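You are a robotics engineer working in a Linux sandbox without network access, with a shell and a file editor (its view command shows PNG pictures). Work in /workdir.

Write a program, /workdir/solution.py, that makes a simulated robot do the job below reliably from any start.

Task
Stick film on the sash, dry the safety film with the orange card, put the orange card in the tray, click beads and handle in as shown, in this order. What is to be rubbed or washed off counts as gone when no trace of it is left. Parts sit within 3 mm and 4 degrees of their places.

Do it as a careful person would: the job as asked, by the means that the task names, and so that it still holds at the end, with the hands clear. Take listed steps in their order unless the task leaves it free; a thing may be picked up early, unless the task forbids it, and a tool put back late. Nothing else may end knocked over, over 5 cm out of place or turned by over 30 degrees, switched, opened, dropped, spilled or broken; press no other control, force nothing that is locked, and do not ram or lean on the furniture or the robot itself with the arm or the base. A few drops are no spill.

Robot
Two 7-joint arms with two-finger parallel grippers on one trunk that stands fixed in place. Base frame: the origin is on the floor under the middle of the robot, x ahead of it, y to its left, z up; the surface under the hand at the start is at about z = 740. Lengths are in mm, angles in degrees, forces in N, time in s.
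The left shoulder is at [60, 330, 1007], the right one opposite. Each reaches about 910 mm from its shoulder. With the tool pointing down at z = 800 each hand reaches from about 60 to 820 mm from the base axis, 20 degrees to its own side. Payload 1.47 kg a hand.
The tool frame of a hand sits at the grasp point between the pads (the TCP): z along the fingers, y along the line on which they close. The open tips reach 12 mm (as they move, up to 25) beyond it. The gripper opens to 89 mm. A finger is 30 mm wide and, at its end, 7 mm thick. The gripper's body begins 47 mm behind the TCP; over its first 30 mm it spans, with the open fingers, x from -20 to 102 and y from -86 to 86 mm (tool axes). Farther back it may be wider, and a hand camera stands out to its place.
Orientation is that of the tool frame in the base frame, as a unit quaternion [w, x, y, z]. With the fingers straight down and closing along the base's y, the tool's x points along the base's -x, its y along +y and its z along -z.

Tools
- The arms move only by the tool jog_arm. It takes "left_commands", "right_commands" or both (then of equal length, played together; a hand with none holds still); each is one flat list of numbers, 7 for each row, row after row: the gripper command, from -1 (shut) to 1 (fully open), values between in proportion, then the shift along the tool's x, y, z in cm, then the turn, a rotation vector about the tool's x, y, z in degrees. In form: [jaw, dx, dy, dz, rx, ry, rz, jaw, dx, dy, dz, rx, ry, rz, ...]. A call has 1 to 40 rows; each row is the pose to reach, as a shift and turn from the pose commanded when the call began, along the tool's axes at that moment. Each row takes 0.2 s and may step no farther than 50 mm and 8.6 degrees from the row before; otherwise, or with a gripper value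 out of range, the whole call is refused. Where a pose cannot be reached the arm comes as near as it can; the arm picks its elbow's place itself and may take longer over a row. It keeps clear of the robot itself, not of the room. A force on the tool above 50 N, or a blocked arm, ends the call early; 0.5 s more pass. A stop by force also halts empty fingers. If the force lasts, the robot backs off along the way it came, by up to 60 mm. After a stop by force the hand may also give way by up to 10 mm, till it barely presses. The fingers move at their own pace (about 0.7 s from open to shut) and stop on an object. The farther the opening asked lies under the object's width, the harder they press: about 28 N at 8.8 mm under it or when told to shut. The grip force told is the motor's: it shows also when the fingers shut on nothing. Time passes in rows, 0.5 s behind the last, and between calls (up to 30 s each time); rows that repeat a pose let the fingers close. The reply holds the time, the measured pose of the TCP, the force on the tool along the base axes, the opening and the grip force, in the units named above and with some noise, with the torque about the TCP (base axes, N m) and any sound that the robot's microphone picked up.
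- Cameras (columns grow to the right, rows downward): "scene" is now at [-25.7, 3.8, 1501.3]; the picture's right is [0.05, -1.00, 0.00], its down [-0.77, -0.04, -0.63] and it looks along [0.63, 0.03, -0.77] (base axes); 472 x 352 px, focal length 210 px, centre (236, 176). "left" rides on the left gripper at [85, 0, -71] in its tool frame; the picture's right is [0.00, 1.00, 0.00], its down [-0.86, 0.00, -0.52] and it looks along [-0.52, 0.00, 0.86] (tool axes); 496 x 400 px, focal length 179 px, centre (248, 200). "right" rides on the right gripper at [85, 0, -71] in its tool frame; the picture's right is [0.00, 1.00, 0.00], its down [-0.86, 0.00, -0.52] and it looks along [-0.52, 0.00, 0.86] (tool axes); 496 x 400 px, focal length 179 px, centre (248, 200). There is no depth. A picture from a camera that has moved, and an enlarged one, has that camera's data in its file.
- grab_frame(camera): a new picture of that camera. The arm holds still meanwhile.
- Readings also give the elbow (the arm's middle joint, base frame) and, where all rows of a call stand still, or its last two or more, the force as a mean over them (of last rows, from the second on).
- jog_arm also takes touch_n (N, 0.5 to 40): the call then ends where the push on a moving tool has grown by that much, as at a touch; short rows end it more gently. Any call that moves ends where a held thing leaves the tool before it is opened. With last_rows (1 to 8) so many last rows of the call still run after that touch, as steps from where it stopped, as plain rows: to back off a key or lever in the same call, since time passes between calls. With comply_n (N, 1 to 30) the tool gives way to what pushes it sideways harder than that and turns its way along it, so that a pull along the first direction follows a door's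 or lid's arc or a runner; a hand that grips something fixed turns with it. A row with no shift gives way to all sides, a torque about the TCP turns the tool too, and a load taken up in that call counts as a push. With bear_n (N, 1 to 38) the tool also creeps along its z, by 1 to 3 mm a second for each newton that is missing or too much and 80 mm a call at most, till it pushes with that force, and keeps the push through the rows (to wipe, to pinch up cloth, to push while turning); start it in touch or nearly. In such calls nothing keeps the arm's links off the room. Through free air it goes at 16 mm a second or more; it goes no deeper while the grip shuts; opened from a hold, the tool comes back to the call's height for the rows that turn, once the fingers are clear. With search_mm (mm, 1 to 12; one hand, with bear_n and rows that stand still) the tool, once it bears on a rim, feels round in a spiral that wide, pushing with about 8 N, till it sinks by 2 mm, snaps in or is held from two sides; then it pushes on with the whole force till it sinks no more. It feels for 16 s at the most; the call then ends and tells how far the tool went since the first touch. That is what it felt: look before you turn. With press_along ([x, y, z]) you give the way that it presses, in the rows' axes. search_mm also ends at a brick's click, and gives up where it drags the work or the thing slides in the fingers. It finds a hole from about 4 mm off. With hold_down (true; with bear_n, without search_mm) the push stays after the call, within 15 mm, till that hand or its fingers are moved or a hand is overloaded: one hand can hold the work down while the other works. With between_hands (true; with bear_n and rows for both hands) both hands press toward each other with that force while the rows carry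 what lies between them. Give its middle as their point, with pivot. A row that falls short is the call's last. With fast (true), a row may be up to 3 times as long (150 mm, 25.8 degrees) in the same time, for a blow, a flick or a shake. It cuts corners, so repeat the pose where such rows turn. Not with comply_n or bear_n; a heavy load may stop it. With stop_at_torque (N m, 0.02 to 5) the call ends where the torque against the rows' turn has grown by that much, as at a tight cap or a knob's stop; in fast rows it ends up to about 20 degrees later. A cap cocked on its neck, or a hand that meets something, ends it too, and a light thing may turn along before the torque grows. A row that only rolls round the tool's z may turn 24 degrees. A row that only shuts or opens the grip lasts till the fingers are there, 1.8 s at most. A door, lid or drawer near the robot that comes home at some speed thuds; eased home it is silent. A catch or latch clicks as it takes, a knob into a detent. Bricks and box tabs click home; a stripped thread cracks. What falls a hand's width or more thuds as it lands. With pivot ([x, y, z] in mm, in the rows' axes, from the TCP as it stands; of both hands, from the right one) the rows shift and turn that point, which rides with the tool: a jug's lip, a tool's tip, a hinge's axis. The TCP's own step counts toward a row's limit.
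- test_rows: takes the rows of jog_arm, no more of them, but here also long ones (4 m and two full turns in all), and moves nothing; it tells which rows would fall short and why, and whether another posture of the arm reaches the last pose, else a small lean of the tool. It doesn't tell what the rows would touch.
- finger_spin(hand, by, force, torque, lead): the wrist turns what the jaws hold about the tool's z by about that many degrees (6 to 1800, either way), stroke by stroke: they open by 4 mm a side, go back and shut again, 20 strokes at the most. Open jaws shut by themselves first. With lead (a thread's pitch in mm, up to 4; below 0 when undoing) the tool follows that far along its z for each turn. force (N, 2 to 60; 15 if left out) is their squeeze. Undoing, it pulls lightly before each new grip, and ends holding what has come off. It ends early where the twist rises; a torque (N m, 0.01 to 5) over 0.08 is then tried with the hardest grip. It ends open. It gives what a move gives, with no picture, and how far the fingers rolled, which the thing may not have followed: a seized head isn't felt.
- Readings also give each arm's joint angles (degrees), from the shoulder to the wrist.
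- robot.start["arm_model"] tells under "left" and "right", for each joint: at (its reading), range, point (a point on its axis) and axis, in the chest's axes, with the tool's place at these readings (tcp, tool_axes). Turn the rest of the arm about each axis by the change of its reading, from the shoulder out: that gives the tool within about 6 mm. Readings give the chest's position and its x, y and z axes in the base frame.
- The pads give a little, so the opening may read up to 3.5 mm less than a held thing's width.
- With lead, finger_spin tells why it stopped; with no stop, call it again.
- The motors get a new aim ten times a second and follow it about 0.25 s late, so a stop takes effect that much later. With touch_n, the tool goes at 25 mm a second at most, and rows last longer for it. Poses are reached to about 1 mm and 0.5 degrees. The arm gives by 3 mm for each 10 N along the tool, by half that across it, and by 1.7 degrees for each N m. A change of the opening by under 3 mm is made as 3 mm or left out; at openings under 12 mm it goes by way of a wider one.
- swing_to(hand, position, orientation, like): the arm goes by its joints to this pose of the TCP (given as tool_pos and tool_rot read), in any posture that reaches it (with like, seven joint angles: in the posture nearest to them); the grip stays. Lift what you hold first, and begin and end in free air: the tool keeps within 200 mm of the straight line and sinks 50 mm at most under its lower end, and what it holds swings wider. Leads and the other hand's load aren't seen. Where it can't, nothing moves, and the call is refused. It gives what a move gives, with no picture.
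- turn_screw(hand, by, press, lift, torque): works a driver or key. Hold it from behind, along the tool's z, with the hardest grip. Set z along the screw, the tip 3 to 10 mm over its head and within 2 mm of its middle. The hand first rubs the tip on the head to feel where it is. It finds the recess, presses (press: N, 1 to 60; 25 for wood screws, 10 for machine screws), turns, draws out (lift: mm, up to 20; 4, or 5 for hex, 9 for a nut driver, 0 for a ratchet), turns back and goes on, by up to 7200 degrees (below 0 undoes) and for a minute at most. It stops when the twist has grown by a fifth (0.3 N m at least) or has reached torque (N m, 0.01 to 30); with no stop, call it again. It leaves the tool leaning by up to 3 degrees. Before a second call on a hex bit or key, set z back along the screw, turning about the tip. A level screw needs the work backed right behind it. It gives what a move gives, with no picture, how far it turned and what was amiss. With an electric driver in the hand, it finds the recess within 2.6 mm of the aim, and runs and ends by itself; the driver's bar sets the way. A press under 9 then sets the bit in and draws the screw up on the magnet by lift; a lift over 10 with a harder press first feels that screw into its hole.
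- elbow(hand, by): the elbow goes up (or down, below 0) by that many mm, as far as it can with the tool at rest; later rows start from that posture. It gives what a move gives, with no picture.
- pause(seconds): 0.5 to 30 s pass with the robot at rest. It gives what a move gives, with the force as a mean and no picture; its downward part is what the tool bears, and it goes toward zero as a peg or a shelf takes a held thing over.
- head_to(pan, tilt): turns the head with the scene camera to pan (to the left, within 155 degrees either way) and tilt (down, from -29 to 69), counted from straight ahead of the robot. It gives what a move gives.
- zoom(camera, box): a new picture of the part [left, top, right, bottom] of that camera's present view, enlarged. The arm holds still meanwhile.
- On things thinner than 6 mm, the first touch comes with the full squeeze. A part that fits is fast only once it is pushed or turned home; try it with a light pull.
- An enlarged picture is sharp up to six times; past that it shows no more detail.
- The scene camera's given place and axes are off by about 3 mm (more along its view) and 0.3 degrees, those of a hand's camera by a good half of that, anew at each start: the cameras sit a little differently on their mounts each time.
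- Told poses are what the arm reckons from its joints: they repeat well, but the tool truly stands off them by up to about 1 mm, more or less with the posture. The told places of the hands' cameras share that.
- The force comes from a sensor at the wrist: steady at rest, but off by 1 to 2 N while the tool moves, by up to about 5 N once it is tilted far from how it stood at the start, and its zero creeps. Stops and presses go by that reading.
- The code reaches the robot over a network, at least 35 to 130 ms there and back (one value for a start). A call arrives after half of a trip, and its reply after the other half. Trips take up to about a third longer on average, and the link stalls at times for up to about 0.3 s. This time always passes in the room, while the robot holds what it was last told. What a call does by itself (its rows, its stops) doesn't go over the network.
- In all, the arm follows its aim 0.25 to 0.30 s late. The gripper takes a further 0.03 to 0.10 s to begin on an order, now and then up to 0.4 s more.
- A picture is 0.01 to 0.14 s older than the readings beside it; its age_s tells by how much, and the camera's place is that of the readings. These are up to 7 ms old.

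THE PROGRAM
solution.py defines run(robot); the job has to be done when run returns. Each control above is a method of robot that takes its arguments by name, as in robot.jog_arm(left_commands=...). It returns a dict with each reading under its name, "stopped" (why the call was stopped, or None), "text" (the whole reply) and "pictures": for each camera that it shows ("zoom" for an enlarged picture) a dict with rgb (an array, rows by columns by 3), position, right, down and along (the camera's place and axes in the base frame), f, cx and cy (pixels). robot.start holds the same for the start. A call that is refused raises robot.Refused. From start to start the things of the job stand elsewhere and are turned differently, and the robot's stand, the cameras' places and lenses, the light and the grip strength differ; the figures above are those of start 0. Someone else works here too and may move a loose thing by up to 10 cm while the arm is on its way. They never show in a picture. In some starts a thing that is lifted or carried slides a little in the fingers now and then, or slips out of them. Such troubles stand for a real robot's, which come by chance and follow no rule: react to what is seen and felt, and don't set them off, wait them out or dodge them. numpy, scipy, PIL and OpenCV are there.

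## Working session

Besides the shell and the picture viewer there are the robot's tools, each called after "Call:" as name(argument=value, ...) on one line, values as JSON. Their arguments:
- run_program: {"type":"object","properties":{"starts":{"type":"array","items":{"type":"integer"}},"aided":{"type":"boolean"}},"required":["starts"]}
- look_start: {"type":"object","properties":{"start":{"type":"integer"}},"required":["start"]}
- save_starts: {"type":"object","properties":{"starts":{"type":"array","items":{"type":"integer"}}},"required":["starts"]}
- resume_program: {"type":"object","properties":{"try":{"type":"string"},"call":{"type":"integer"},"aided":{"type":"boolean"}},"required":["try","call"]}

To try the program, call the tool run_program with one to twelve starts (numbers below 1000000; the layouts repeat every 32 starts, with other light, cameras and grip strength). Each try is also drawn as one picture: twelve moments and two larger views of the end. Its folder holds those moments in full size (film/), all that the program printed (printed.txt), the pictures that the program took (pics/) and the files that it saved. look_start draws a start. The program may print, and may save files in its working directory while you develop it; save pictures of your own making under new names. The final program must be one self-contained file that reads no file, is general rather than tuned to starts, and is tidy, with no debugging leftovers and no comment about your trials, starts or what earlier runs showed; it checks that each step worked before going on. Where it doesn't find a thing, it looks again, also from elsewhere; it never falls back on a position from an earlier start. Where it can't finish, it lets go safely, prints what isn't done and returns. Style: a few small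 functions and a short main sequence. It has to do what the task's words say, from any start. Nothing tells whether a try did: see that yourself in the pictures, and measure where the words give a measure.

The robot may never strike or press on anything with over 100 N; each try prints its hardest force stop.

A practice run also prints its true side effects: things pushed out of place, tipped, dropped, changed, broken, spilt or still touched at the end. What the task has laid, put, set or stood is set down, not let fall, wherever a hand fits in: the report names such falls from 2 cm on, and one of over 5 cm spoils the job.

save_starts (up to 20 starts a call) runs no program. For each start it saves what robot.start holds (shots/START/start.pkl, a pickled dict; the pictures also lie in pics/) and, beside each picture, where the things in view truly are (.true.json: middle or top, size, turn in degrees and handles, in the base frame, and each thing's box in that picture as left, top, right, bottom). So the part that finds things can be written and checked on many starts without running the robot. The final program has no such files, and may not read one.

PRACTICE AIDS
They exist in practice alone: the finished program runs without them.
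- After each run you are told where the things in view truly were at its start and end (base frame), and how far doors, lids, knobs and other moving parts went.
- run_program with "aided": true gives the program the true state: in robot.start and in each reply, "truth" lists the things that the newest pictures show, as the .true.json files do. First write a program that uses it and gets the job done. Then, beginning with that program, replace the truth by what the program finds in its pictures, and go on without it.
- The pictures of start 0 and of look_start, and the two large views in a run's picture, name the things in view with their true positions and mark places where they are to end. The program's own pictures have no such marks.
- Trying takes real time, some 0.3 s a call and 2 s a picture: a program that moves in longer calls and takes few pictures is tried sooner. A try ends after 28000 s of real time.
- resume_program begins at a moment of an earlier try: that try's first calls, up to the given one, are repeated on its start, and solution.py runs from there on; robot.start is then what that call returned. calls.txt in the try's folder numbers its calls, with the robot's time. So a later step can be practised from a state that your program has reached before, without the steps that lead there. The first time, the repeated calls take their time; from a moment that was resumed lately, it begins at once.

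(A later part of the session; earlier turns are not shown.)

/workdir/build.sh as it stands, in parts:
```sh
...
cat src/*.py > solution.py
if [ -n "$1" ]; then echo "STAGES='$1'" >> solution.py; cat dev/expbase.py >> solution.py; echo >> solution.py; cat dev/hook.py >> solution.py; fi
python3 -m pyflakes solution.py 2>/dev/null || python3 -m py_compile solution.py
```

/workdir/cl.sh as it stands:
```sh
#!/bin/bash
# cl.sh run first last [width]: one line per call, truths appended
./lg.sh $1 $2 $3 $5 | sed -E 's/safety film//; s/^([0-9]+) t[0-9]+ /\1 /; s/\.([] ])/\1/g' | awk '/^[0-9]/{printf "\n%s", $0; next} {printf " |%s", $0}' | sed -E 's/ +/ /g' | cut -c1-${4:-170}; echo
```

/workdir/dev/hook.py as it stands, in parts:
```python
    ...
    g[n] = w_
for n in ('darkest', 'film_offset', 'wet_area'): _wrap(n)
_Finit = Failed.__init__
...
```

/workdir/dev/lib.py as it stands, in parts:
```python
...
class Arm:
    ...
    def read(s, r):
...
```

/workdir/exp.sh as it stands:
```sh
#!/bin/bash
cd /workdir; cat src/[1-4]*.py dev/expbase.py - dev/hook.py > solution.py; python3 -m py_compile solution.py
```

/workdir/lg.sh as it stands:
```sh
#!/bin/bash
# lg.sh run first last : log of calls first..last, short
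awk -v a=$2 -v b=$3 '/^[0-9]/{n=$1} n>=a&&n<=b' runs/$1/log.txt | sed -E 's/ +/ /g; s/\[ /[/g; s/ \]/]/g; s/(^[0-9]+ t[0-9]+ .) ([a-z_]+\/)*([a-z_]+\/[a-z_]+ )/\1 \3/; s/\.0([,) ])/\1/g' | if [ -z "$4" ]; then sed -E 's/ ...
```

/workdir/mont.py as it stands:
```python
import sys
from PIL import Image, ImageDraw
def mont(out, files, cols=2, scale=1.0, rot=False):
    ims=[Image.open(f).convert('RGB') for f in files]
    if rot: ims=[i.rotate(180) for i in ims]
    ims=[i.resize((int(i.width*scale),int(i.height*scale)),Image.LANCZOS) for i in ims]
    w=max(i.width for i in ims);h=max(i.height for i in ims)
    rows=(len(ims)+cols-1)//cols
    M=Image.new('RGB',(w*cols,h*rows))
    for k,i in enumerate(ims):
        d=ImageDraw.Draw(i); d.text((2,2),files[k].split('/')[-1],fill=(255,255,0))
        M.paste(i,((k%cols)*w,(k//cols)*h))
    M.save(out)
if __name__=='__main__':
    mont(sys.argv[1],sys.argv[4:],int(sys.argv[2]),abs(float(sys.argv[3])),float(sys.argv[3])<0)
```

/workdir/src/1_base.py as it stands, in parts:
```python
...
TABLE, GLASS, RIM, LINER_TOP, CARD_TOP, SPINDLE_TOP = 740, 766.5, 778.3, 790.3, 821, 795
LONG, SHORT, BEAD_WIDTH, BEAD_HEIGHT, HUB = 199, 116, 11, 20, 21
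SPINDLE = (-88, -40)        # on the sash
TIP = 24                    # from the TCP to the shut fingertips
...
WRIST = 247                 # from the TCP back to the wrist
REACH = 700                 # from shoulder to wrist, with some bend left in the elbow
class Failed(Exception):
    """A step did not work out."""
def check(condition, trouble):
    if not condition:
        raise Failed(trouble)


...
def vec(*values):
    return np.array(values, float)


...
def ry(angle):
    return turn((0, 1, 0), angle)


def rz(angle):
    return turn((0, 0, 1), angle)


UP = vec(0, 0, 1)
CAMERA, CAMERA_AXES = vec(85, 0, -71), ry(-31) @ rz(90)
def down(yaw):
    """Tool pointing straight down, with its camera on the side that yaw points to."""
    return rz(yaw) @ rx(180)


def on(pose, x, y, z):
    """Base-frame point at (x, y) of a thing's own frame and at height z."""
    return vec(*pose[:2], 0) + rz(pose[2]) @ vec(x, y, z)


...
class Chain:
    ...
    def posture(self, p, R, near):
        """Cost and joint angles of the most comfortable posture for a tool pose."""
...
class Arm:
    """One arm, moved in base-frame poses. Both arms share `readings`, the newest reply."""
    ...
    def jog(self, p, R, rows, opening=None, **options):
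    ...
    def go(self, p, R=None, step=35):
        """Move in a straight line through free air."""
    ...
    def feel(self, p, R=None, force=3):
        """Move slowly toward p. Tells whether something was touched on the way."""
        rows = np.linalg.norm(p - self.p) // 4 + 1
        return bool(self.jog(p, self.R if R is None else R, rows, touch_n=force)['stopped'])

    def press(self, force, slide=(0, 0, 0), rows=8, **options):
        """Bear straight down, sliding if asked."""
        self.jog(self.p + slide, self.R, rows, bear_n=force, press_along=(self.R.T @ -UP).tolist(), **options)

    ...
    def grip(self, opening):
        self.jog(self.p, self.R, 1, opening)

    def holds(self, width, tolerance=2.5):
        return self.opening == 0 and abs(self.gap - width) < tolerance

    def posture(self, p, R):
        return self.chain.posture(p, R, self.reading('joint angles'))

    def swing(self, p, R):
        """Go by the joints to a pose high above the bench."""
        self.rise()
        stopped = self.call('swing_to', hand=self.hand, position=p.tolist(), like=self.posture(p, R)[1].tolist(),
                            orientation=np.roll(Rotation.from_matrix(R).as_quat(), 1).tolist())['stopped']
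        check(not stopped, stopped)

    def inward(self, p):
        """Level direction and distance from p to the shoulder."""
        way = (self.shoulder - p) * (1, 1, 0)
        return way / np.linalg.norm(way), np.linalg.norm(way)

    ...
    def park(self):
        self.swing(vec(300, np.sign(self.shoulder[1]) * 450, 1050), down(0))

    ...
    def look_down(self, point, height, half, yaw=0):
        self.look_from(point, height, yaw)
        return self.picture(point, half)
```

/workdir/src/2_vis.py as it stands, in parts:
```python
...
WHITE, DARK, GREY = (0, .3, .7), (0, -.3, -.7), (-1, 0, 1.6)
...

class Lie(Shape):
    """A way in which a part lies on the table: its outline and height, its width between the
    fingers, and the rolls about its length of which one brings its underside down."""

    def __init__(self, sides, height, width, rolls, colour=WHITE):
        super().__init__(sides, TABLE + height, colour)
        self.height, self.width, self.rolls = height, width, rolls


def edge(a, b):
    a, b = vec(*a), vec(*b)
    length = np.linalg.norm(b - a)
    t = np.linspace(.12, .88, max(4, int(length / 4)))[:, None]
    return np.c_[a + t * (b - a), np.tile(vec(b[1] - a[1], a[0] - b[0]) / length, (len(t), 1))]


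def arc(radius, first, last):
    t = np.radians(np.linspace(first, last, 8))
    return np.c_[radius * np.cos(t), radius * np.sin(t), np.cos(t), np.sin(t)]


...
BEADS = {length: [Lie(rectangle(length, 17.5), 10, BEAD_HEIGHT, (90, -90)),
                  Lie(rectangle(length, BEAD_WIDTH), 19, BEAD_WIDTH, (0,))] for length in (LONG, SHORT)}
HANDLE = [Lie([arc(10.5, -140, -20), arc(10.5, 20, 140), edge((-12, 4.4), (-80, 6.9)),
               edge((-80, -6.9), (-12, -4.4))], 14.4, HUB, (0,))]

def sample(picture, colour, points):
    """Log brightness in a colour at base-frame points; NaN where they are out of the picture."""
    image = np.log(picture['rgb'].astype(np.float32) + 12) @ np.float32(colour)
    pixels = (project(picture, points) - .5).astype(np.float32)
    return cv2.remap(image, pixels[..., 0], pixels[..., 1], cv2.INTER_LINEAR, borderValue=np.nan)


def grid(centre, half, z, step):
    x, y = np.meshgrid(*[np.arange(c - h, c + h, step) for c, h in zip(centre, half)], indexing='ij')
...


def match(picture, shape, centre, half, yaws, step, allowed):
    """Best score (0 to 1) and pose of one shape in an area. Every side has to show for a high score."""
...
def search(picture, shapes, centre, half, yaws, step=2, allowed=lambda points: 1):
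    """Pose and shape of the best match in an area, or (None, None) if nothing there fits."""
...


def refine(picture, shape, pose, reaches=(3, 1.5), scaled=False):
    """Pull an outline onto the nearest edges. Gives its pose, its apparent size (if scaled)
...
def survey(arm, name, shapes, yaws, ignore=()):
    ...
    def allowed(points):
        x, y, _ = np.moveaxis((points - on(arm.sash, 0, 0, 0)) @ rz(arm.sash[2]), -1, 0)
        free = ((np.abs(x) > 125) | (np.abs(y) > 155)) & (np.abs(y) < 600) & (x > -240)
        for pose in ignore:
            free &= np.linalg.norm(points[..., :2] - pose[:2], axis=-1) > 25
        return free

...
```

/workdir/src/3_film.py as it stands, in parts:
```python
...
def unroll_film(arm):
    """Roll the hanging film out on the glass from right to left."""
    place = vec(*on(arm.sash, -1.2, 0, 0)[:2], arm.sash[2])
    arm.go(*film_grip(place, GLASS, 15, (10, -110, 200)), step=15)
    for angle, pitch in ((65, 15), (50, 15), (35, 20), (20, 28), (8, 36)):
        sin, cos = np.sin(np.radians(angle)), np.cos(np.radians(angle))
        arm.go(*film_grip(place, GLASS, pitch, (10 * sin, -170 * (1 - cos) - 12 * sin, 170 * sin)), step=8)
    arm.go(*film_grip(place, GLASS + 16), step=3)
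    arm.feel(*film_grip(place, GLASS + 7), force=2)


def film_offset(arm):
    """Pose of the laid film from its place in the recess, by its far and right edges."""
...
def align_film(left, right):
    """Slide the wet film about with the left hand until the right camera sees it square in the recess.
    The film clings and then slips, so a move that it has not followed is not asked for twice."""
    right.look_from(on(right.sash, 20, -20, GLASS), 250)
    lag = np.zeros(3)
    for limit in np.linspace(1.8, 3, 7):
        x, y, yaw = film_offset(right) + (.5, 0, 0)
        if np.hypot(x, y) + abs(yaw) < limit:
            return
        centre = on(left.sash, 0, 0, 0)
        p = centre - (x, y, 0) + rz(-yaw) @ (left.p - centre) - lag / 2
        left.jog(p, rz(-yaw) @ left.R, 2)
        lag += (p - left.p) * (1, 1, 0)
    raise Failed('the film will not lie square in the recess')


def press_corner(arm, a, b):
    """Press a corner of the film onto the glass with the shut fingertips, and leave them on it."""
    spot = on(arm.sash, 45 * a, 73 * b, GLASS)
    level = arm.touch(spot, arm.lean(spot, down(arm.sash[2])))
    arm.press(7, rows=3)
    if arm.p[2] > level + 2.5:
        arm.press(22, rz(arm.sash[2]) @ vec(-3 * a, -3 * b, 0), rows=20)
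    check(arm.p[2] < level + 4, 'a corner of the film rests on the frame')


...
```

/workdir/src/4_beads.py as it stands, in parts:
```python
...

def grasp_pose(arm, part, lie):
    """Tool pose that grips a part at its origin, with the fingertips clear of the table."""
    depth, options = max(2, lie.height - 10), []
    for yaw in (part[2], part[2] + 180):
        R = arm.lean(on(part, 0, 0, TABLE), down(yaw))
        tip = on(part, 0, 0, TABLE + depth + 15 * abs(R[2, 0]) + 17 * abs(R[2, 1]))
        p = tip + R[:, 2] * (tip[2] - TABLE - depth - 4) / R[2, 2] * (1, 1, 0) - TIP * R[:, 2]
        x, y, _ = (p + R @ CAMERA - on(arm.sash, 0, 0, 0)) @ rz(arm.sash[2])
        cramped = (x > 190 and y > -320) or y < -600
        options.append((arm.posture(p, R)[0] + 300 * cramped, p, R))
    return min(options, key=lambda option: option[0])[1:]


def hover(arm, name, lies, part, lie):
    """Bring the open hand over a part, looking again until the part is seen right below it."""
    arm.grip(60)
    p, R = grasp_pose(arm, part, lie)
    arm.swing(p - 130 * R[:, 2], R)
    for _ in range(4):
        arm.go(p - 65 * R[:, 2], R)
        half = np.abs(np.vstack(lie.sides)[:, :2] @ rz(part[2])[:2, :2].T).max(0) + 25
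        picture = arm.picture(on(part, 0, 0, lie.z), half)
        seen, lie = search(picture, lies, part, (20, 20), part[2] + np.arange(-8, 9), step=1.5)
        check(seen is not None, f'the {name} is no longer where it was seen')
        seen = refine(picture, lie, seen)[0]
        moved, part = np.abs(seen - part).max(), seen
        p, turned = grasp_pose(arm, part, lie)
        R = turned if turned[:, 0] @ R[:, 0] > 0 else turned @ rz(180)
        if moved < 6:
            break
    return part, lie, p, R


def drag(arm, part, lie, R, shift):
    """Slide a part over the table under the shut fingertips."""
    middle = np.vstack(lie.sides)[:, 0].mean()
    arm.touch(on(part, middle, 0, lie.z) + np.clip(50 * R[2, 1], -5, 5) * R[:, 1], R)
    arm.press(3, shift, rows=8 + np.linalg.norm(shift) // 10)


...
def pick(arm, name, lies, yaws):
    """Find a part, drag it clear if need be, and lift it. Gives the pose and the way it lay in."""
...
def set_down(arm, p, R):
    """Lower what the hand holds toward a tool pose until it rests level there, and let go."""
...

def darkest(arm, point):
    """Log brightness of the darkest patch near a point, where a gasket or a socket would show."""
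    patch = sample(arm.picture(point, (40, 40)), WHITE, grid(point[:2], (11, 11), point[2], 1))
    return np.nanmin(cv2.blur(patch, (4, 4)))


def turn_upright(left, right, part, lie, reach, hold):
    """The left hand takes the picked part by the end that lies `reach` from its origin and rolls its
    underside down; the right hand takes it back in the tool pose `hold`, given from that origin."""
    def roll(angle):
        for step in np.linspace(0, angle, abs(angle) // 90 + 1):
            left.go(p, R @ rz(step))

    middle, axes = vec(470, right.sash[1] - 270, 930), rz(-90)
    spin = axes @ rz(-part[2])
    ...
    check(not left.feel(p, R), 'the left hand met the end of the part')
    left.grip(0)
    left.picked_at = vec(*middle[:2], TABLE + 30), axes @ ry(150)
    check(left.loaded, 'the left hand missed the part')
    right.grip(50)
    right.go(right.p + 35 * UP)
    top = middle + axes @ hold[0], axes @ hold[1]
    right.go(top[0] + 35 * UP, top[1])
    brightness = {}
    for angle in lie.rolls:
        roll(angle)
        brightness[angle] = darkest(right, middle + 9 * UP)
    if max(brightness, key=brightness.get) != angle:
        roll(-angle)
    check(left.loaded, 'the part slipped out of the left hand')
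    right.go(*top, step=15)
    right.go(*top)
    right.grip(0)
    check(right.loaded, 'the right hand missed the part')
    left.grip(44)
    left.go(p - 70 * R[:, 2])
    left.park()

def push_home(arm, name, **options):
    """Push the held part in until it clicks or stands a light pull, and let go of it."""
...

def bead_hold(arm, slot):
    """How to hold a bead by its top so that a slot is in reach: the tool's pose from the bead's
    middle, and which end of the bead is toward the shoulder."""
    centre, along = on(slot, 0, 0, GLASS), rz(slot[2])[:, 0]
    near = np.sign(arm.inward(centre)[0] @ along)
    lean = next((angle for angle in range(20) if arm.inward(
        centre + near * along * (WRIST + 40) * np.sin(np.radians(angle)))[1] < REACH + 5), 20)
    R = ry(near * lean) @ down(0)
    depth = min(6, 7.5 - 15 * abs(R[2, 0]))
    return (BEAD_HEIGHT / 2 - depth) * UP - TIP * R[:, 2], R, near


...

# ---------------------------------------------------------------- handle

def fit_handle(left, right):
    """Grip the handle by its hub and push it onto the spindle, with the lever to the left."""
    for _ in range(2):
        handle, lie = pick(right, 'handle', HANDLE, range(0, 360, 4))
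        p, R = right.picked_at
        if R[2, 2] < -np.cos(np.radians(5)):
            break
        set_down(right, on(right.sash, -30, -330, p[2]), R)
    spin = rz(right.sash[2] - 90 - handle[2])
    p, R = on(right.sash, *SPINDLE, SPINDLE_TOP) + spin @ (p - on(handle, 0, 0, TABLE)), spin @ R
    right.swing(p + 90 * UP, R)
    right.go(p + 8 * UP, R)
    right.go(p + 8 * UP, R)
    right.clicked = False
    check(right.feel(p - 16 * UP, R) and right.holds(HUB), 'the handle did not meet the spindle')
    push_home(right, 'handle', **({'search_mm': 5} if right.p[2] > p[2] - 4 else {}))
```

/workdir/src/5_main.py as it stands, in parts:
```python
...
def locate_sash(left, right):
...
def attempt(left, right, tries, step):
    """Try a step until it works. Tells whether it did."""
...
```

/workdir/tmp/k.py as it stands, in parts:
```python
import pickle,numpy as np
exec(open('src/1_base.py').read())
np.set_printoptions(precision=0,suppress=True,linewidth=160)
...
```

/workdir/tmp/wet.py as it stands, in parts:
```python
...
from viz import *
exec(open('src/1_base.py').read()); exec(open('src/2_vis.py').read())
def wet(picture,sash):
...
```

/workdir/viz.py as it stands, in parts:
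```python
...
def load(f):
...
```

View /workdir/tmp/m.png

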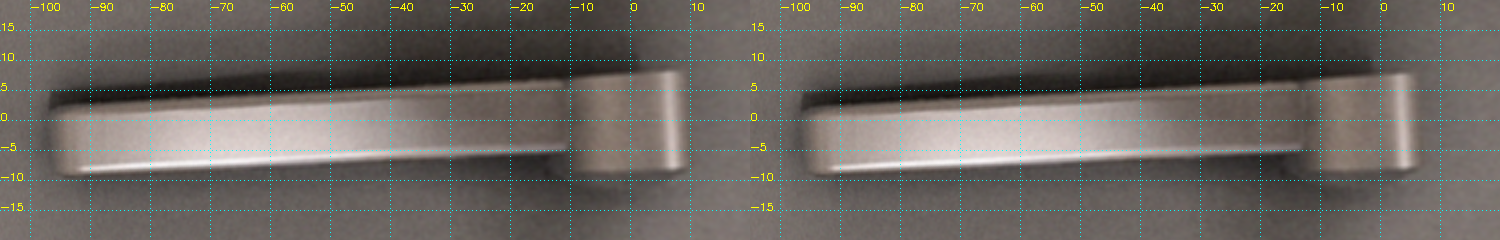

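```bash
cd /workdir && python3 - <<'E'
def sub(f,a,b,n=1):
    s=open(f).read(); assert s.count(a)>=1,(f,a); open(f,'w').write(s.replace(a,b) if n==0 else s.replace(a,b,n))
def between(f,a,b,new):
    s=open(f).read(); i=s.index(a); j=s.index(b,i); open(f,'w').write(s[:i]+new+s[j:])
f='src/2_vis.py'
between(f,'class Lie(','def edge(','''class Lie(Shape):
    """A way in which a part lies: its outline and height, its width between the fingers, the rolls
    about its length of which one brings its underside down, and the hand's yaws that may grip it."""

    def __init__(self, sides, height, width, rolls, flips=(0, 180), colour=WHITE):
        super().__init__(sides, TABLE + height, colour)
        self.height, self.width, self.rolls, self.flips = height, width, rolls, flips


''')
between(f,'HANDLE = [Lie(','def sample(','''HANDLE_TOP = [arc(10.5, -140, -20), arc(10.5, 20, 140), edge((-12, 4.4), (-80, 6.9)), edge((-80, -6.9), (-12, -4.4))]
HANDLE_SIDE = [edge((-10, -8.5), (10, -8.5)), edge((10, -8.5), (10, 8.5)), edge((10, 8.3), (-90, 8)),
               edge((-90, -3.7), (-12, -3.7))]
HANDLE = [Lie(HANDLE_TOP, 14.4, HUB, (0,))] + [
    Lie([side * (1, way, 1, way) for side in HANDLE_SIDE], 14, 17.5, (-90 * way,), (0,)) for way in (1, -1)]


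''')
sub(f,"(np.abs(y) < 600) & (x > -240)","(np.abs(y) < 600) & (np.abs(x - 25) < 265)")
f='src/3_film.py'
sub(f,"vec(*on(arm.sash, -1.2, 0, 0)[:2], arm.sash[2])","vec(*on(arm.sash, -.7, -1.8, 0)[:2], arm.sash[2])")
between(f,"    for limit in np.linspace(1.8, 3, 7):","        left.jog(p, rz(-yaw)",'''    for limit in np.linspace(1.4, 2.4, 8):
        x, y, yaw = film_offset(right)
        if max(abs(x - 1.7 * yaw), y + 1.2 * abs(yaw), np.hypot(x, y) - .8) < limit:
            return
        centre = on(left.sash, 0, 0, 0)
        p = centre - (x + .3, y + .5, 0) + rz(-yaw) @ (left.p - centre) - lag / 2
''')
sub(f,"arm.press(7, rows=3)","arm.press(7, rows=6)")
f='src/4_beads.py'
between(f,'def grasp_pose','def drag(','''def grasp_pose(arm, part, lie, flip):
    """Tool pose that grips a part at its origin, with the fingertips clear of the table."""
    R, depth = arm.lean(on(part, 0, 0, TABLE), down(part[2] + flip)), max(2, lie.height - 12)
    tip = on(part, 0, 0, TABLE + depth + 15 * abs(R[2, 0]) + 17 * abs(R[2, 1]))
    return tip + R[:, 2] * (tip[2] - TABLE - depth - 4) / R[2, 2] * (1, 1, 0) - TIP * R[:, 2], R


def awkwardness(arm, p, R):
    """Cost of a tool pose: the arm's posture, and whether the camera comes near the leaflet or the wall."""
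    x, y, _ = (p + R @ CAMERA - on(arm.sash, 0, 0, 0)) @ rz(arm.sash[2])
    return arm.posture(p, R)[0] + 300 * ((x > 190 and y > -320) or y < -600)


def hover(arm, name, lies, part, lie):
    """Bring the open hand over a part, looking again until the part is seen right below it."""
    arm.grip(60)
    for _ in range(4):
        flip = min(lie.flips, key=lambda flip: awkwardness(arm, *grasp_pose(arm, part, lie, flip)))
        p, R = grasp_pose(arm, part, lie, flip)
        arm.swing(p - 130 * R[:, 2], R)
        arm.go(p - 65 * R[:, 2], R)
        half = np.abs(np.vstack(lie.sides)[:, :2] @ rz(part[2])[:2, :2].T).max(0) + 25
        picture = arm.picture(on(part, 0, 0, lie.z), half)
        seen, lie = search(picture, lies, part, (20, 20), part[2] + np.arange(-8, 9), step=1)
        check(seen is not None, f'the {name} is no longer where it was seen')
        before, part = part, refine(picture, lie, seen)[0]
        if np.abs(part - before).max() < 6 and flip in lie.flips:
            return part, lie, *grasp_pose(arm, part, lie, flip)
    raise Failed(f'the {name} does not lie still')


''')
between(f,'def darkest','def turn_upright','''def brightness(arm, point):
    """Mean log brightness round a point."""
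    return np.nanmean(sample(arm.picture(point, (40, 40)), WHITE, grid(point[:2], (13, 13), point[2], 1)))


''')
between(f,'    brightness = {}','    check(left.loaded, \'the part slipped','''    tops = []
    for angle in lie.rolls:
        roll(angle)
        tops.append(brightness(right, middle + 9 * UP))
    if tops[0] > tops[-1]:
        roll(lie.rolls[0])
''')
between(f,'def bead_hold','# ---------------------------------------------------------------- handle','''def bead_grip(bead, lean, depth):
    """Tool pose that holds a bead standing on the glass, with the fingertips `depth` below its top."""
    R = rz(bead[2]) @ lean
    return on(bead, 0, 0, GLASS + BEAD_HEIGHT - depth + 15 * abs(R[2, 0])) - TIP * R[:, 2], R


def lean_along(arm, slot):
    """The least lean of the hand along a bead that brings its slot within reach."""
    centre, along = on(slot, 0, 0, GLASS), rz(slot[2])[:, 0]
    near = np.sign(arm.inward(centre)[0] @ along)
    angle = next((angle for angle in range(20) if arm.inward(
        centre + near * along * (WRIST + 40) * np.sin(np.radians(angle)))[1] < REACH + 5), 20)
    return ry(near * angle) @ down(0)


def regrip(arm, p, R):
    """Let the bead stand on the glass by itself, and take it again."""
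    arm.grip(BEAD_WIDTH + 4)
    arm.go(p, R)
    arm.grip(0)
    check(arm.holds(BEAD_WIDTH), 'the bead is not between the fingers')


def seat_bead(arm, slot, inner, lean):
    """Stand the bead slantwise in the recess, where it has room, and turn it so that the walls
    centre it. Then slide it against its side wall and push it home."""
    slantwise = arm.sash + (0, 0, slot[2] - arm.sash[2] + 25)
    p, R = bead_grip(slantwise, lean, DEEP)
    arm.swing(p + 100 * UP, R)
    arm.go(p + 30 * UP, R)
    check(arm.feel(p - 8 * UP, R) and arm.holds(BEAD_WIDTH), 'the bead did not meet the glass')
    regrip(arm, p, R)
    beside = vec(*on(slot, 0, 14 * inner, 0)[:2], slot[2])
    arm.go(*bead_grip(beside, lean, DEEP - 2.5), step=4)
    regrip(arm, *bead_grip(beside, lean, SHALLOW + .5))
    arm.clicked = False
    arm.feel(*bead_grip(vec(*on(slot, 0, -.5 * inner, 0)[:2], slot[2]), lean, SHALLOW - 1))
    arm.feel(arm.p - 8 * UP)
    push_home(arm, 'bead')


def fit_bead(left, right, length, x, y, yaw, inner):
    """Fit a bead at (x, y, yaw) on the sash; `inner` is the side of it that faces the glass."""
    slot = vec(*on(right.sash, x, y, 0)[:2], right.sash[2] + yaw)
    part, lie = pick(right, 'bead', BEADS[length], range(0, 180, 2))
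    part[2] += 180 * (rz(part[2])[:, 0] @ right.R[:, 0] < 0)
    lean = lean_along(right, slot)
    hold = bead_grip((0, 0, 0), lean, DEEP)[0] - (GLASS + BEAD_HEIGHT / 2) * UP, lean
    turn_upright(left, right, part, lie, length / 2, hold)
    seat_bead(right, slot, inner, lean)


''')
sub(f,'''    for _ in range(2):
        handle, lie = pick(right, 'handle', HANDLE, range(0, 360, 4))
        p, R = right.picked_at
        if R[2, 2] < -np.cos(np.radians(5)):
            break
        set_down(right, on(right.sash, -30, -330, p[2]), R)
''','''    for _ in range(4):
        handle, lie = pick(right, 'handle', HANDLE, range(0, 360, 4))
        p, R = right.picked_at
        if lie is not HANDLE[0]:
            turn_upright(left, right, handle, lie, 95, ((TIP - 3) * UP, down(0)))
            R = down(-90)
        elif R[2, 2] < -np.cos(np.radians(5)):
            break
        set_down(right, on(right.sash, -30, -330, p[2]), R)
''')
sub('src/1_base.py',"SPINDLE = (-88","DEEP, SHALLOW = 14, 6.5      # grips on a bead: for carrying it, and for clearing the frame\nSPINDLE = (-88")
sub('dev/hook.py',"'darkest'","'brightness'")
E
cat > tmp/ev.py <<'E'
import sys,re,subprocess
sys.path.insert(0,'/workdir')
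from viz import *
exec(open('src/1_base.py').read()); exec(open('src/2_vis.py').read())
for f,pose in (('runs/042_start3/pics/387_zoom.png',(436.3,-381.7,195)),('runs/042_start3/pics/401_zoom.png',(436.3,-381.7,195)),('runs/042_start3/pics/383_zoom.png',(436.3,-381.7,195)),('runs/042_start3/pics/368_zoom.png',(526,-422,-44))):
    pic=load(f)
    for step in (1,1.5,2):
        print(f[-12:],step,[ (round(float(r[0]),2),r[1].round(1)) for r in [match(pic,s,pose,(20,20),pose[2]+np.arange(-8,9),step,lambda p:1) for s in HANDLE]])
E
python3 tmp/ev.py | sed 's/array//g'
```

```text
387_zoom.png 1 [(0.5, ([ 437.3, -380.7,  194. ])), (0.87, ([ 438.3, -380.7,  196. ])), (0.6, ([ 438.3, -381.7,  193. ]))]
387_zoom.png 1.5 [(0.56, ([ 437.3, -380.7,  195. ])), (0.81, ([ 438.8, -380.7,  197. ])), (0.67, ([ 437.3, -382.2,  194. ]))]
387_zoom.png 2 [(0.69, ([ 436.3, -381.7,  196. ])), (0.78, ([ 438.3, -381.7,  196. ])), (0.74, ([ 438.3, -381.7,  193. ]))]
401_zoom.png 1 [(0.54, ([ 438.3, -380.7,  194. ])), (0.88, ([ 439.3, -380.7,  196. ])), (0.6, ([ 439.3, -381.7,  193. ]))]
401_zoom.png 1.5 [(0.53, ([ 438.8, -380.7,  196. ])), (0.83, ([ 438.8, -380.7,  196. ])), (0.72, ([ 438.8, -382.2,  194. ]))]
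401_zoom.png 2 [(0.68, ([ 436.3, -381.7,  196. ])), (0.8, ([ 438.3, -381.7,  196. ])), (0.78, ([ 438.3, -381.7,  193. ]))]
383_zoom.png 1 [(0.75, ([ 438.3, -379.7,  193. ])), (0.73, ([ 441.3, -378.7,  196. ])), (0.86, ([ 440.3, -380.7,  192. ]))]
383_zoom.png 1.5 [(0.75, ([ 438.8, -380.7,  193. ])), (0.72, ([ 438.8, -379.2,  196. ])), (0.83, ([ 440.3, -380.7,  191. ]))]
383_zoom.png 2 [(0.78, ([ 438.3, -379.7,  193. ])), (0.7, ([ 440.3, -379.7,  195. ])), (0.83, ([ 440.3, -379.7,  192. ]))]
368_zoom.png 1 [(0.92, ([ 527., -423.,  -43.])), (0.73, ([ 526., -424.,  -43.])), (0.62, ([ 528., -423.,  -45.]))]
368_zoom.png 1.5 [(0.9, ([ 527., -424.,  -44.])), (0.64, ([ 527., -424.,  -42.])), (0.69, ([ 527., -424.,  -47.]))]
368_zoom.png 2 [(0.85, ([ 526., -424.,  -46.])), (0.66, ([ 526., -424.,  -43.])), (0.71, ([ 526., -424.,  -47.]))]
```

```bash
cd /workdir && cat > dev/expbase.py <<'E'

def arms(robot):
    if 'left' not in robot.start.get('pictures', {}):
        robot.start['pictures'] = {h: robot.grab_frame(camera=h)['pictures'][h] for h in ('left', 'right')}
    readings = dict(robot.start)
    return Arm(robot, 'left', readings), Arm(robot, 'right', readings)
def truth(arm, name):
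    return [t for t in arm.readings.get('truth', []) if t['name'] == name]
def begin(robot):
    left, right = arms(robot)
    locate_sash(left, right); left.park()
    return left, right
E
sed -i 's#src/\[1-4\]\*.py#src/*.py#' exp.sh
./exp.sh <<'E'
def run(robot):
    left, right = begin(robot)
    attempt(left, right, 3, lambda: fit_bead(left, right, LONG, 64.5, 0, -90, -1))
    attempt(left, right, 3, lambda: fit_bead(left, right, LONG, -64.5, 0, -90, 1))
    attempt(left, right, 3, lambda: fit_bead(left, right, SHORT, 0, 94.5, 0, -1))
    HANDLE[0].flips, HANDLE[0].rolls = (0,), (180,)
    handle, lie = pick(right, 'handle', HANDLE, range(0, 360, 4))
    turn_upright(left, right, handle, lie, 95, ((TIP - 3) * UP, down(0)))
    spot = on(right.sash, -30, -430, 768)
    set_down(right, spot, down(-90))
    right.look_down(spot - 28 * UP, 410, (230, 280))
    right.swing(spot + 130 * UP, down(-90)); right.go(spot + 65 * UP); right.grip(60); right.picture(spot - 14 * UP, (40, 120))
    part, lie = pick(right, 'bead', BEADS[SHORT], range(0, 180, 2))
    part[2] += 180 * (rz(part[2])[:, 0] @ right.R[:, 0] < 0)
    globals()['brightness'] = (lambda f: lambda *a: -f(*a))(brightness)
    turn_upright(left, right, part, lie, SHORT / 2, (20 * UP, down(0)))
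    spot = on(right.sash, 100, -300, 770)
    set_down(right, spot, down(0))
    right.look_down(on(right.sash, -40, -300, 750), 410, (230, 280))
    right.swing(spot + 130 * UP, down(0)); right.go(spot + 65 * UP); right.grip(60); right.picture(spot - 14 * UP, (85, 40))
E
```

```text
(no output)
```

Call:
run_program(starts=[9], aided=true)

```text
start 9: the program ran to its end; ended at 523 s after 325 calls; force stops 0; side effects: none; picture: runs/045_start9/film.png
truly, at the start (base frame, mm): safety film middle [694.0, 310.0, 790.0], turned -90.0 degrees; orange card middle [513.0, 235.0, 785.0], turned -90.0 degrees; tray top [521.0, 414.0, 744.0], turned -102.0 degrees; long bead middle [560.0, -447.0, 745.0], turned -78.0 degrees; short bead middle [799.0, -334.0, 745.0], turned -170.0 degrees; long bead middle [674.0, -205.0, 745.0], turned -175.0 degrees; short bead middle [705.0, -311.0, 745.0], turned -143.0 degrees; sash handle middle [479.0, -224.0, 749.0], turned -102.0 degrees; drip tray middle [521.0, 414.0, 751.0], turned -102.0 degrees; small sash middle [640.0, 0.0, 773.0], turned -90.0 degrees
truly, at the end (base frame, mm): safety film middle [694.0, 310.0, 790.0], turned -90.0 degrees; orange card middle [513.0, 235.0, 785.0], turned -90.0 degrees; tray top [521.0, 414.0, 744.0], turned -102.0 degrees; long bead middle [575.0, 1.0, 777.0], turned -90.0 degrees; short bead middle [743.0, -305.0, 745.0], turned -166.0 degrees; long bead middle [704.0, 1.0, 777.0], turned 90.0 degrees; short bead middle [639.0, 95.0, 777.0], turned -90.0 degrees; sash handle middle [610.0, -388.0, 747.0], turned -90.0 degrees; small sash middle [640.0, 1.0, 773.0], turned -90.0 degrees; drip tray middle [521.0, 414.0, 751.0], turned -102.0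 degrees; sash stay box middle [930.0, -480.0, 766.0], turned -98.0 degrees; sash leaflet middle [924.0, -18.0, 873.0], turned -89.0 degrees
At 312 s: the bead did not click in.
GAVE UP stopped (right hand): the held thing left the tool; the commanded pose is now the measured one
```

```bash
cd /workdir && grep -nE "seat_bead|regrip|push_home" runs/045_start9/log.txt | awk -F'[: ]' '{printf "%s ", $2}' | cut -c1-300; echo; n=$(grep -E "^[0-9]+ .*seat_bead/swing" runs/045_start9/log.txt | cut -d' ' -f1 | tr '\n' ' '); set -- $n; ./cl.sh 045_start9 $1 $(($1+15)) 170; ./cl.sh 045_start9 $3 $(($3+20)) 170; grep BRIGHT runs/045_start9/log.txt | tr -s ' \n' ' '
```

```text
56 57 58 59 60 61 62 63 64 65 66 67 68 69 70 71 72 73 109 110 111 112 113 114 115 116 117 118 119 120 121 122 123 124 125 126 180 181 182 183 184 185 186 187 188 189 190 191 192 193 194 195 246 247 248 249 250 251 252 253 254 255 256 257 258 259 260 261 262 


56 r seat_bead/swing [640.9 -3 898.7] F [0 1 0] gap 10.8 | T long bead (639, 1, 876) 115 0 (865, 886) rel [-1 0 23]
57 r seat_bead/go [641.6 -4.7 828.4] F [0 0 0] gap 10.8 | T long bead (640, -1, 806) 115 0 (795, 816) rel [-0 -0 23]
58 r seat_bead/feel {'t': 3} [641.3 -4.4 799.3] F [0 0 0] gap 10.8 TOUCH | T long bead (640, -1, 776) 115 0 (766, 787) rel [0 -0 24]
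59 r regrip/grip [641.4 -4.4 799.3] F [0 0 0] gap 14.8 | T long bead (640, -1, 776) 115 0 (766, 786) rel [0 -0 24]
60 r regrip/go [640.4 -4.1 798.4] F [0 0 0] gap 14.8 
61 r regrip/grip [640.5 -4.1 798.6] F [0 0 0] gap 11.2 | T long bead (639, -1, 777) 115 1 (766, 787) rel [-0 0 22]
62 r seat_bead/go [689.9 -4.4 800.8] F [0 2 0] gap 10.8 | T long bead (690, -1, 779) 90 0 (769, 789) rel [0 -0 22]
63 r regrip/grip [690.3 -4.4 801] F [1 0 0] gap 14.8 | T long bead (690, -1, 776) 90 0 (766, 786) rel [0 0 25]
64 r regrip/go [689.8 -5.5 805] F [0 0 0] gap 14.8 
65 r regrip/grip [689.8 -5.3 805.3] F [0 0 0] gap 10.8 | T long bead (690, -1, 777) 90 0 (766, 787) rel [0 -0 29]
66 r seat_bead/feel {'t': 3} [703.9 -4 807.6] F [-2 -1 1] gap 10.8 | T long bead (704, 0, 779) 90 0 (769, 789) rel [1 -0 29]
67 r seat_bead/feel {'t': 3} [704.1 -4 807.5] F [0 -1 0] gap 10.8 TOUCH
68 r push_home/press {'b': 22} [705 -3.6 807.1] F [-12 -7 22] gap 10.8 | T long bead (705, 1, 778) 90 0 (768, 788) rel [0 -0 29]
69 r push_home/press {'b': 30} [704.7 -3.9 806.1] F [-17 -10 30] gap 10.8 snap | T long bead (705, 1, 777) 90 0 (767, 788) rel [-0 -0 30]
70 r push_home/grip [704.6 -3.9 806.2] F [1 0 0] gap 18.8 | T long bead (705, 1, 777) 90 0 (767, 787) rel [-0 -1 30]
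71 r rise/go [705.5 -4.1 813.1] F [0 0 0] gap 18.8 


180 r seat_bead/swing [638.2 -0.8 897.8] F [0 0 0] gap 10.8 | T short bead (638, -1, 876) -65 0 (866, 887) rel [-2 0 22]
181 r seat_bead/go [638.1 -2.3 826.8] F [0 0 0] gap 10.8 | T short bead (638, -2, 806) -65 0 (795, 816) rel [-1 -0 21]
182 r seat_bead/feel {'t': 3} [638.6 -1.1 797.9] F [0 0 1] gap 10.8 TOUCH | T short bead (638, -1, 777) -65 0 (766, 787) rel [-2 -0 21]
183 r regrip/grip [637.5 -1.2 798] F [0 0 0] gap 14.8 | T short bead (638, -1, 776) -65 0 (766, 786) rel [-1 0 22]
184 r regrip/go [638.3 -1.2 796.5] F [0 0 0] gap 14.8 
185 r regrip/grip [638.5 -1 797.5] F [0 0 1] gap 10.8 | T short bead (639, -1, 777) -65 0 (767, 787) rel [-1 0 20]
186 r seat_bead/go [638.6 78.4 799.6] F [3 -1 0] gap 10.8 | T long bead (575, 1, 777) -90 0 (767, 788) rel [-65 77 18] | T short bead (639, 79, 779) -90 0 (768, 789) rel 
187 r regrip/grip [637.6 79.4 799.9] F [0 0 0] gap 14.8 | T long bead (575, 1, 777) -90 0 (767, 787) rel [-64 79 18] | T short bead (639, 79, 776) -90 0 (766, 786) rel [-
188 r regrip/go [638.8 80.2 804.6] F [0 0 0] gap 14.8 
189 r regrip/grip [638.7 80.2 804.6] F [0 0 0] gap 11.2 | T short bead (639, 81, 777) -90 0 (767, 787) rel [-2 -1 28]
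190 r seat_bead/feel {'t': 3} [638.6 87.6 805.3] F [1 1 0] gap 11.2 TOUCH | T short bead (639, 88, 778) -90 0 (767, 788) rel [-1 -1 27]
191 r seat_bead/feel {'t': 3} [638.6 86.8 804.5] F [1 0 1] gap 10.8 TOUCH | T short bead (639, 87, 777) -90 0 (766, 787) rel [-2 -0 27]
192 r push_home/press {'b': 22} [640 88.2 804.2] F [-7 -5 22] gap 10.8 | T short bead (640, 89, 776) -90 0 (766, 786) rel [-2 -1 28] | T long bead (704, 1, 777) 90 0 (767
193 r push_home/press {'b': 30} [640.1 88.5 804.2] F [-12 -9 30] gap 10.8 
194 r push_home/press {'b': 2} [638.6 87.3 804.7] F [2 1 2] gap 10.8 | T short bead (639, 87, 777) -90 1 (766, 787) rel [-2 0 28]
195 r push_home/feel {'t': 6} [638.8 86.2 814.3] F [3 0 -1] gap 10.8 | T short bead (639, 86, 787) -90 1 (776, 797) rel [-2 0 27] | FAILED the bead did not click in
196 r rise/go [637.8 87.2 845.9] F [0 0 1] gap 10.8 | T short bead (638, 87, 818) -90 1 (808, 829) rel [-2 0 28]
197 r rise/go [579.4 43.7 909.5] F [0 0 1] gap 10.8 | T short bead (579, 44, 882) -90 1 (871, 893) rel [-2 -0 27]
198 r set_down/swing [765 -334.3 920] F [0 0 0] gap 10.8 | T short bead (768, -332, 893) -171 6 (879, 906) rel [-2 -1 27]
199 r set_down/feel {'t': 3} [779.3 -333.4 781.2] F [0 1 1] gap 10.8 TOUCH | T short bead (782, -331, 754) -171 6 (740, 768) rel [-2 -0 27]
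200 r set_down/press {'b': 8} [780.3 -333.4 780.6] F [0 0 7] gap 10.8 | T short bead (783, -331, 753) -170 6 (740, 766) rel [-3 -0 28]

 BRIGHTNESS 4.82 BRIGHTNESS 4.62 BRIGHTNESS 4.49 BRIGHTNESS 4.8 BRIGHTNESS 4.84 BRIGHTNESS 4.52 BRIGHTNESS 4.9 BRIGHTNESS 4.56 BRIGHTNESS 5.06 
```

```bash
cd /workdir && ./cl.sh 045_start9 269 330 200 | sed 's/stopped.*measured one/SLIP/' | grep -E "T |FAILED|BRIGHT|match"; python3 mont.py tmp/m.png 3 0.8 $(ls runs/045_start9/pics/*_zoom.png | tail -3)
```

```text
269 r hover/picture [469 -266.5 832] F [0 0 0] gap 60 | match 0.92 [469.5 -266.6 258] 754.4 | match 0.58 [469.5 -264.6 261] 754 | match 0.67 [470.5 -266.6 257] 754 | refine [469.8 -266.86 258.81] 1 1.
273 r pick/grip [469.2 -267.3 766.2] F [1 1 0] gap 20.8 | T sash handle (478, -224, 749) -102 0 (740, 758) rel [-44 -0 17]
274 r rise/go [469 -267.1 796.2] F [0 0 0] gap 20.8 | T sash handle (478, -224, 779) -102 0 (770, 788) rel [-44 -0 17]
275 r rise/go [469.4 -267.3 910.7] F [0 0 0] gap 20.8 | T sash handle (478, -225, 894) -102 0 (884, 903) rel [-43 -0 17]
276 r turn_upright/swing [469.5 -271 948.5] F [0 0 0] gap 20.8 | T sash handle (470, -227, 931) -91 0 (922, 941) rel [-44 -0 17]
277 r turn_upright/go [469.4 -271.1 948.1] F [0 0 -1] gap 20.8 | T sash handle (470, -227, 931) -90 0 (922, 940) rel [-44 -1 17]
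279 l turn_upright/swing [470.2 -86.5 960.3] F [0 -1 1] gap 50 | T sash handle (470, -228, 931) -90 1 (921, 940) rel [29 0 141]
280 l turn_upright/go [469.7 -137.2 929.7] F [0 -1 1] gap 50 | T sash handle (470, -227, 931) -90 1 (921, 940) rel [-1 0 90]
283 r turn_upright/grip [469.4 -271.1 948.2] F [0 0 1] gap 49.6 | T sash handle (470, -227, 930) -90 1 (920, 939) rel [-44 -1 18]
287 l roll/go [469.3 -176.9 930.7] F [-1 -1 1] gap 14.8 | T sash handle (468, -228, 930) -91 90 (919, 941) rel [-1 -1 51]
288 l roll/go [470 -176.9 929.4] F [0 -1 0] gap 14.8 | T sash handle (470, -228, 928) -90 179 (918, 937) rel [-2 0 51]
289 r brightness/picture [469.9 -270.9 985.7] F [0 0 1] gap 49.6 | BRIGHTNESS 5.06
293 l turn_upright/grip [470 -177 929.8] F [-1 -1 0] gap 44 | T sash handle (470, -228, 927) -90 179 (918, 937) rel [-3 0 51]
296 r set_down/swing [608.4 -429.7 919.8] F [0 0 0] gap 18 | T sash handle (609, -387, 897) -90 179 (887, 906) rel [-43 -1 23]
297 r set_down/feel {'t': 3} [609.3 -430.5 773.3] F [0 0 1] gap 18 TOUCH | T sash handle (609, -388, 750) -90 179 (740, 760) rel [-43 0 23]
298 r set_down/press {'b': 8} [610.5 -430.9 773.1] F [-3 1 8] gap 18 | T sash handle (611, -388, 750) -90 179 (740, 760) rel [-43 -0 23]
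299 r set_down/grip [610.5 -432 771.9] F [0 1 1] gap 29.6 | T sash handle (610, -388, 747) -90 176 (734, 759) rel [-44 1 25]
314 r look_down/picture [531 -301.3 1072.8] F [0 0 1] gap 59.6 | match 0.72 [783.5 -330.6 98] 750 | match 0.82 [783.5 -330.6 100] 759
318 r hover/picture [773.9 -330.9 836.7] F [0 0 0] gap 59.6 | match 0.15 [781.5 -321.6 94] 750 | match 0.88 [782.5 -331.6 100] 759 | refine [782.81 -332.64 100.28] 1 0.95
322 r pick/grip [779.9 -332.7 773.7] F [0 0 1] gap 11.2 | T short bead (782, -331, 750) -170 7 (740, 761) rel [-2 0 24]
323 r rise/go [780.1 -332.6 802.3] F [0 0 0] gap 11.2 | T short bead (783, -331, 779) -170 7 (768, 790) rel [-1 -1 23]
324 r rise/go [700.6 -332.4 910.8] F [0 0 0] gap 10.8 | T short bead (703, -331, 888) -170 7 (877, 898) rel [-1 -0 23]
325 r turn_upright/swing [624.4 -307.2 942] F [-2 0 2] gap 0 thud SLIP | T short bead (743, -305, 745) -166 90
```

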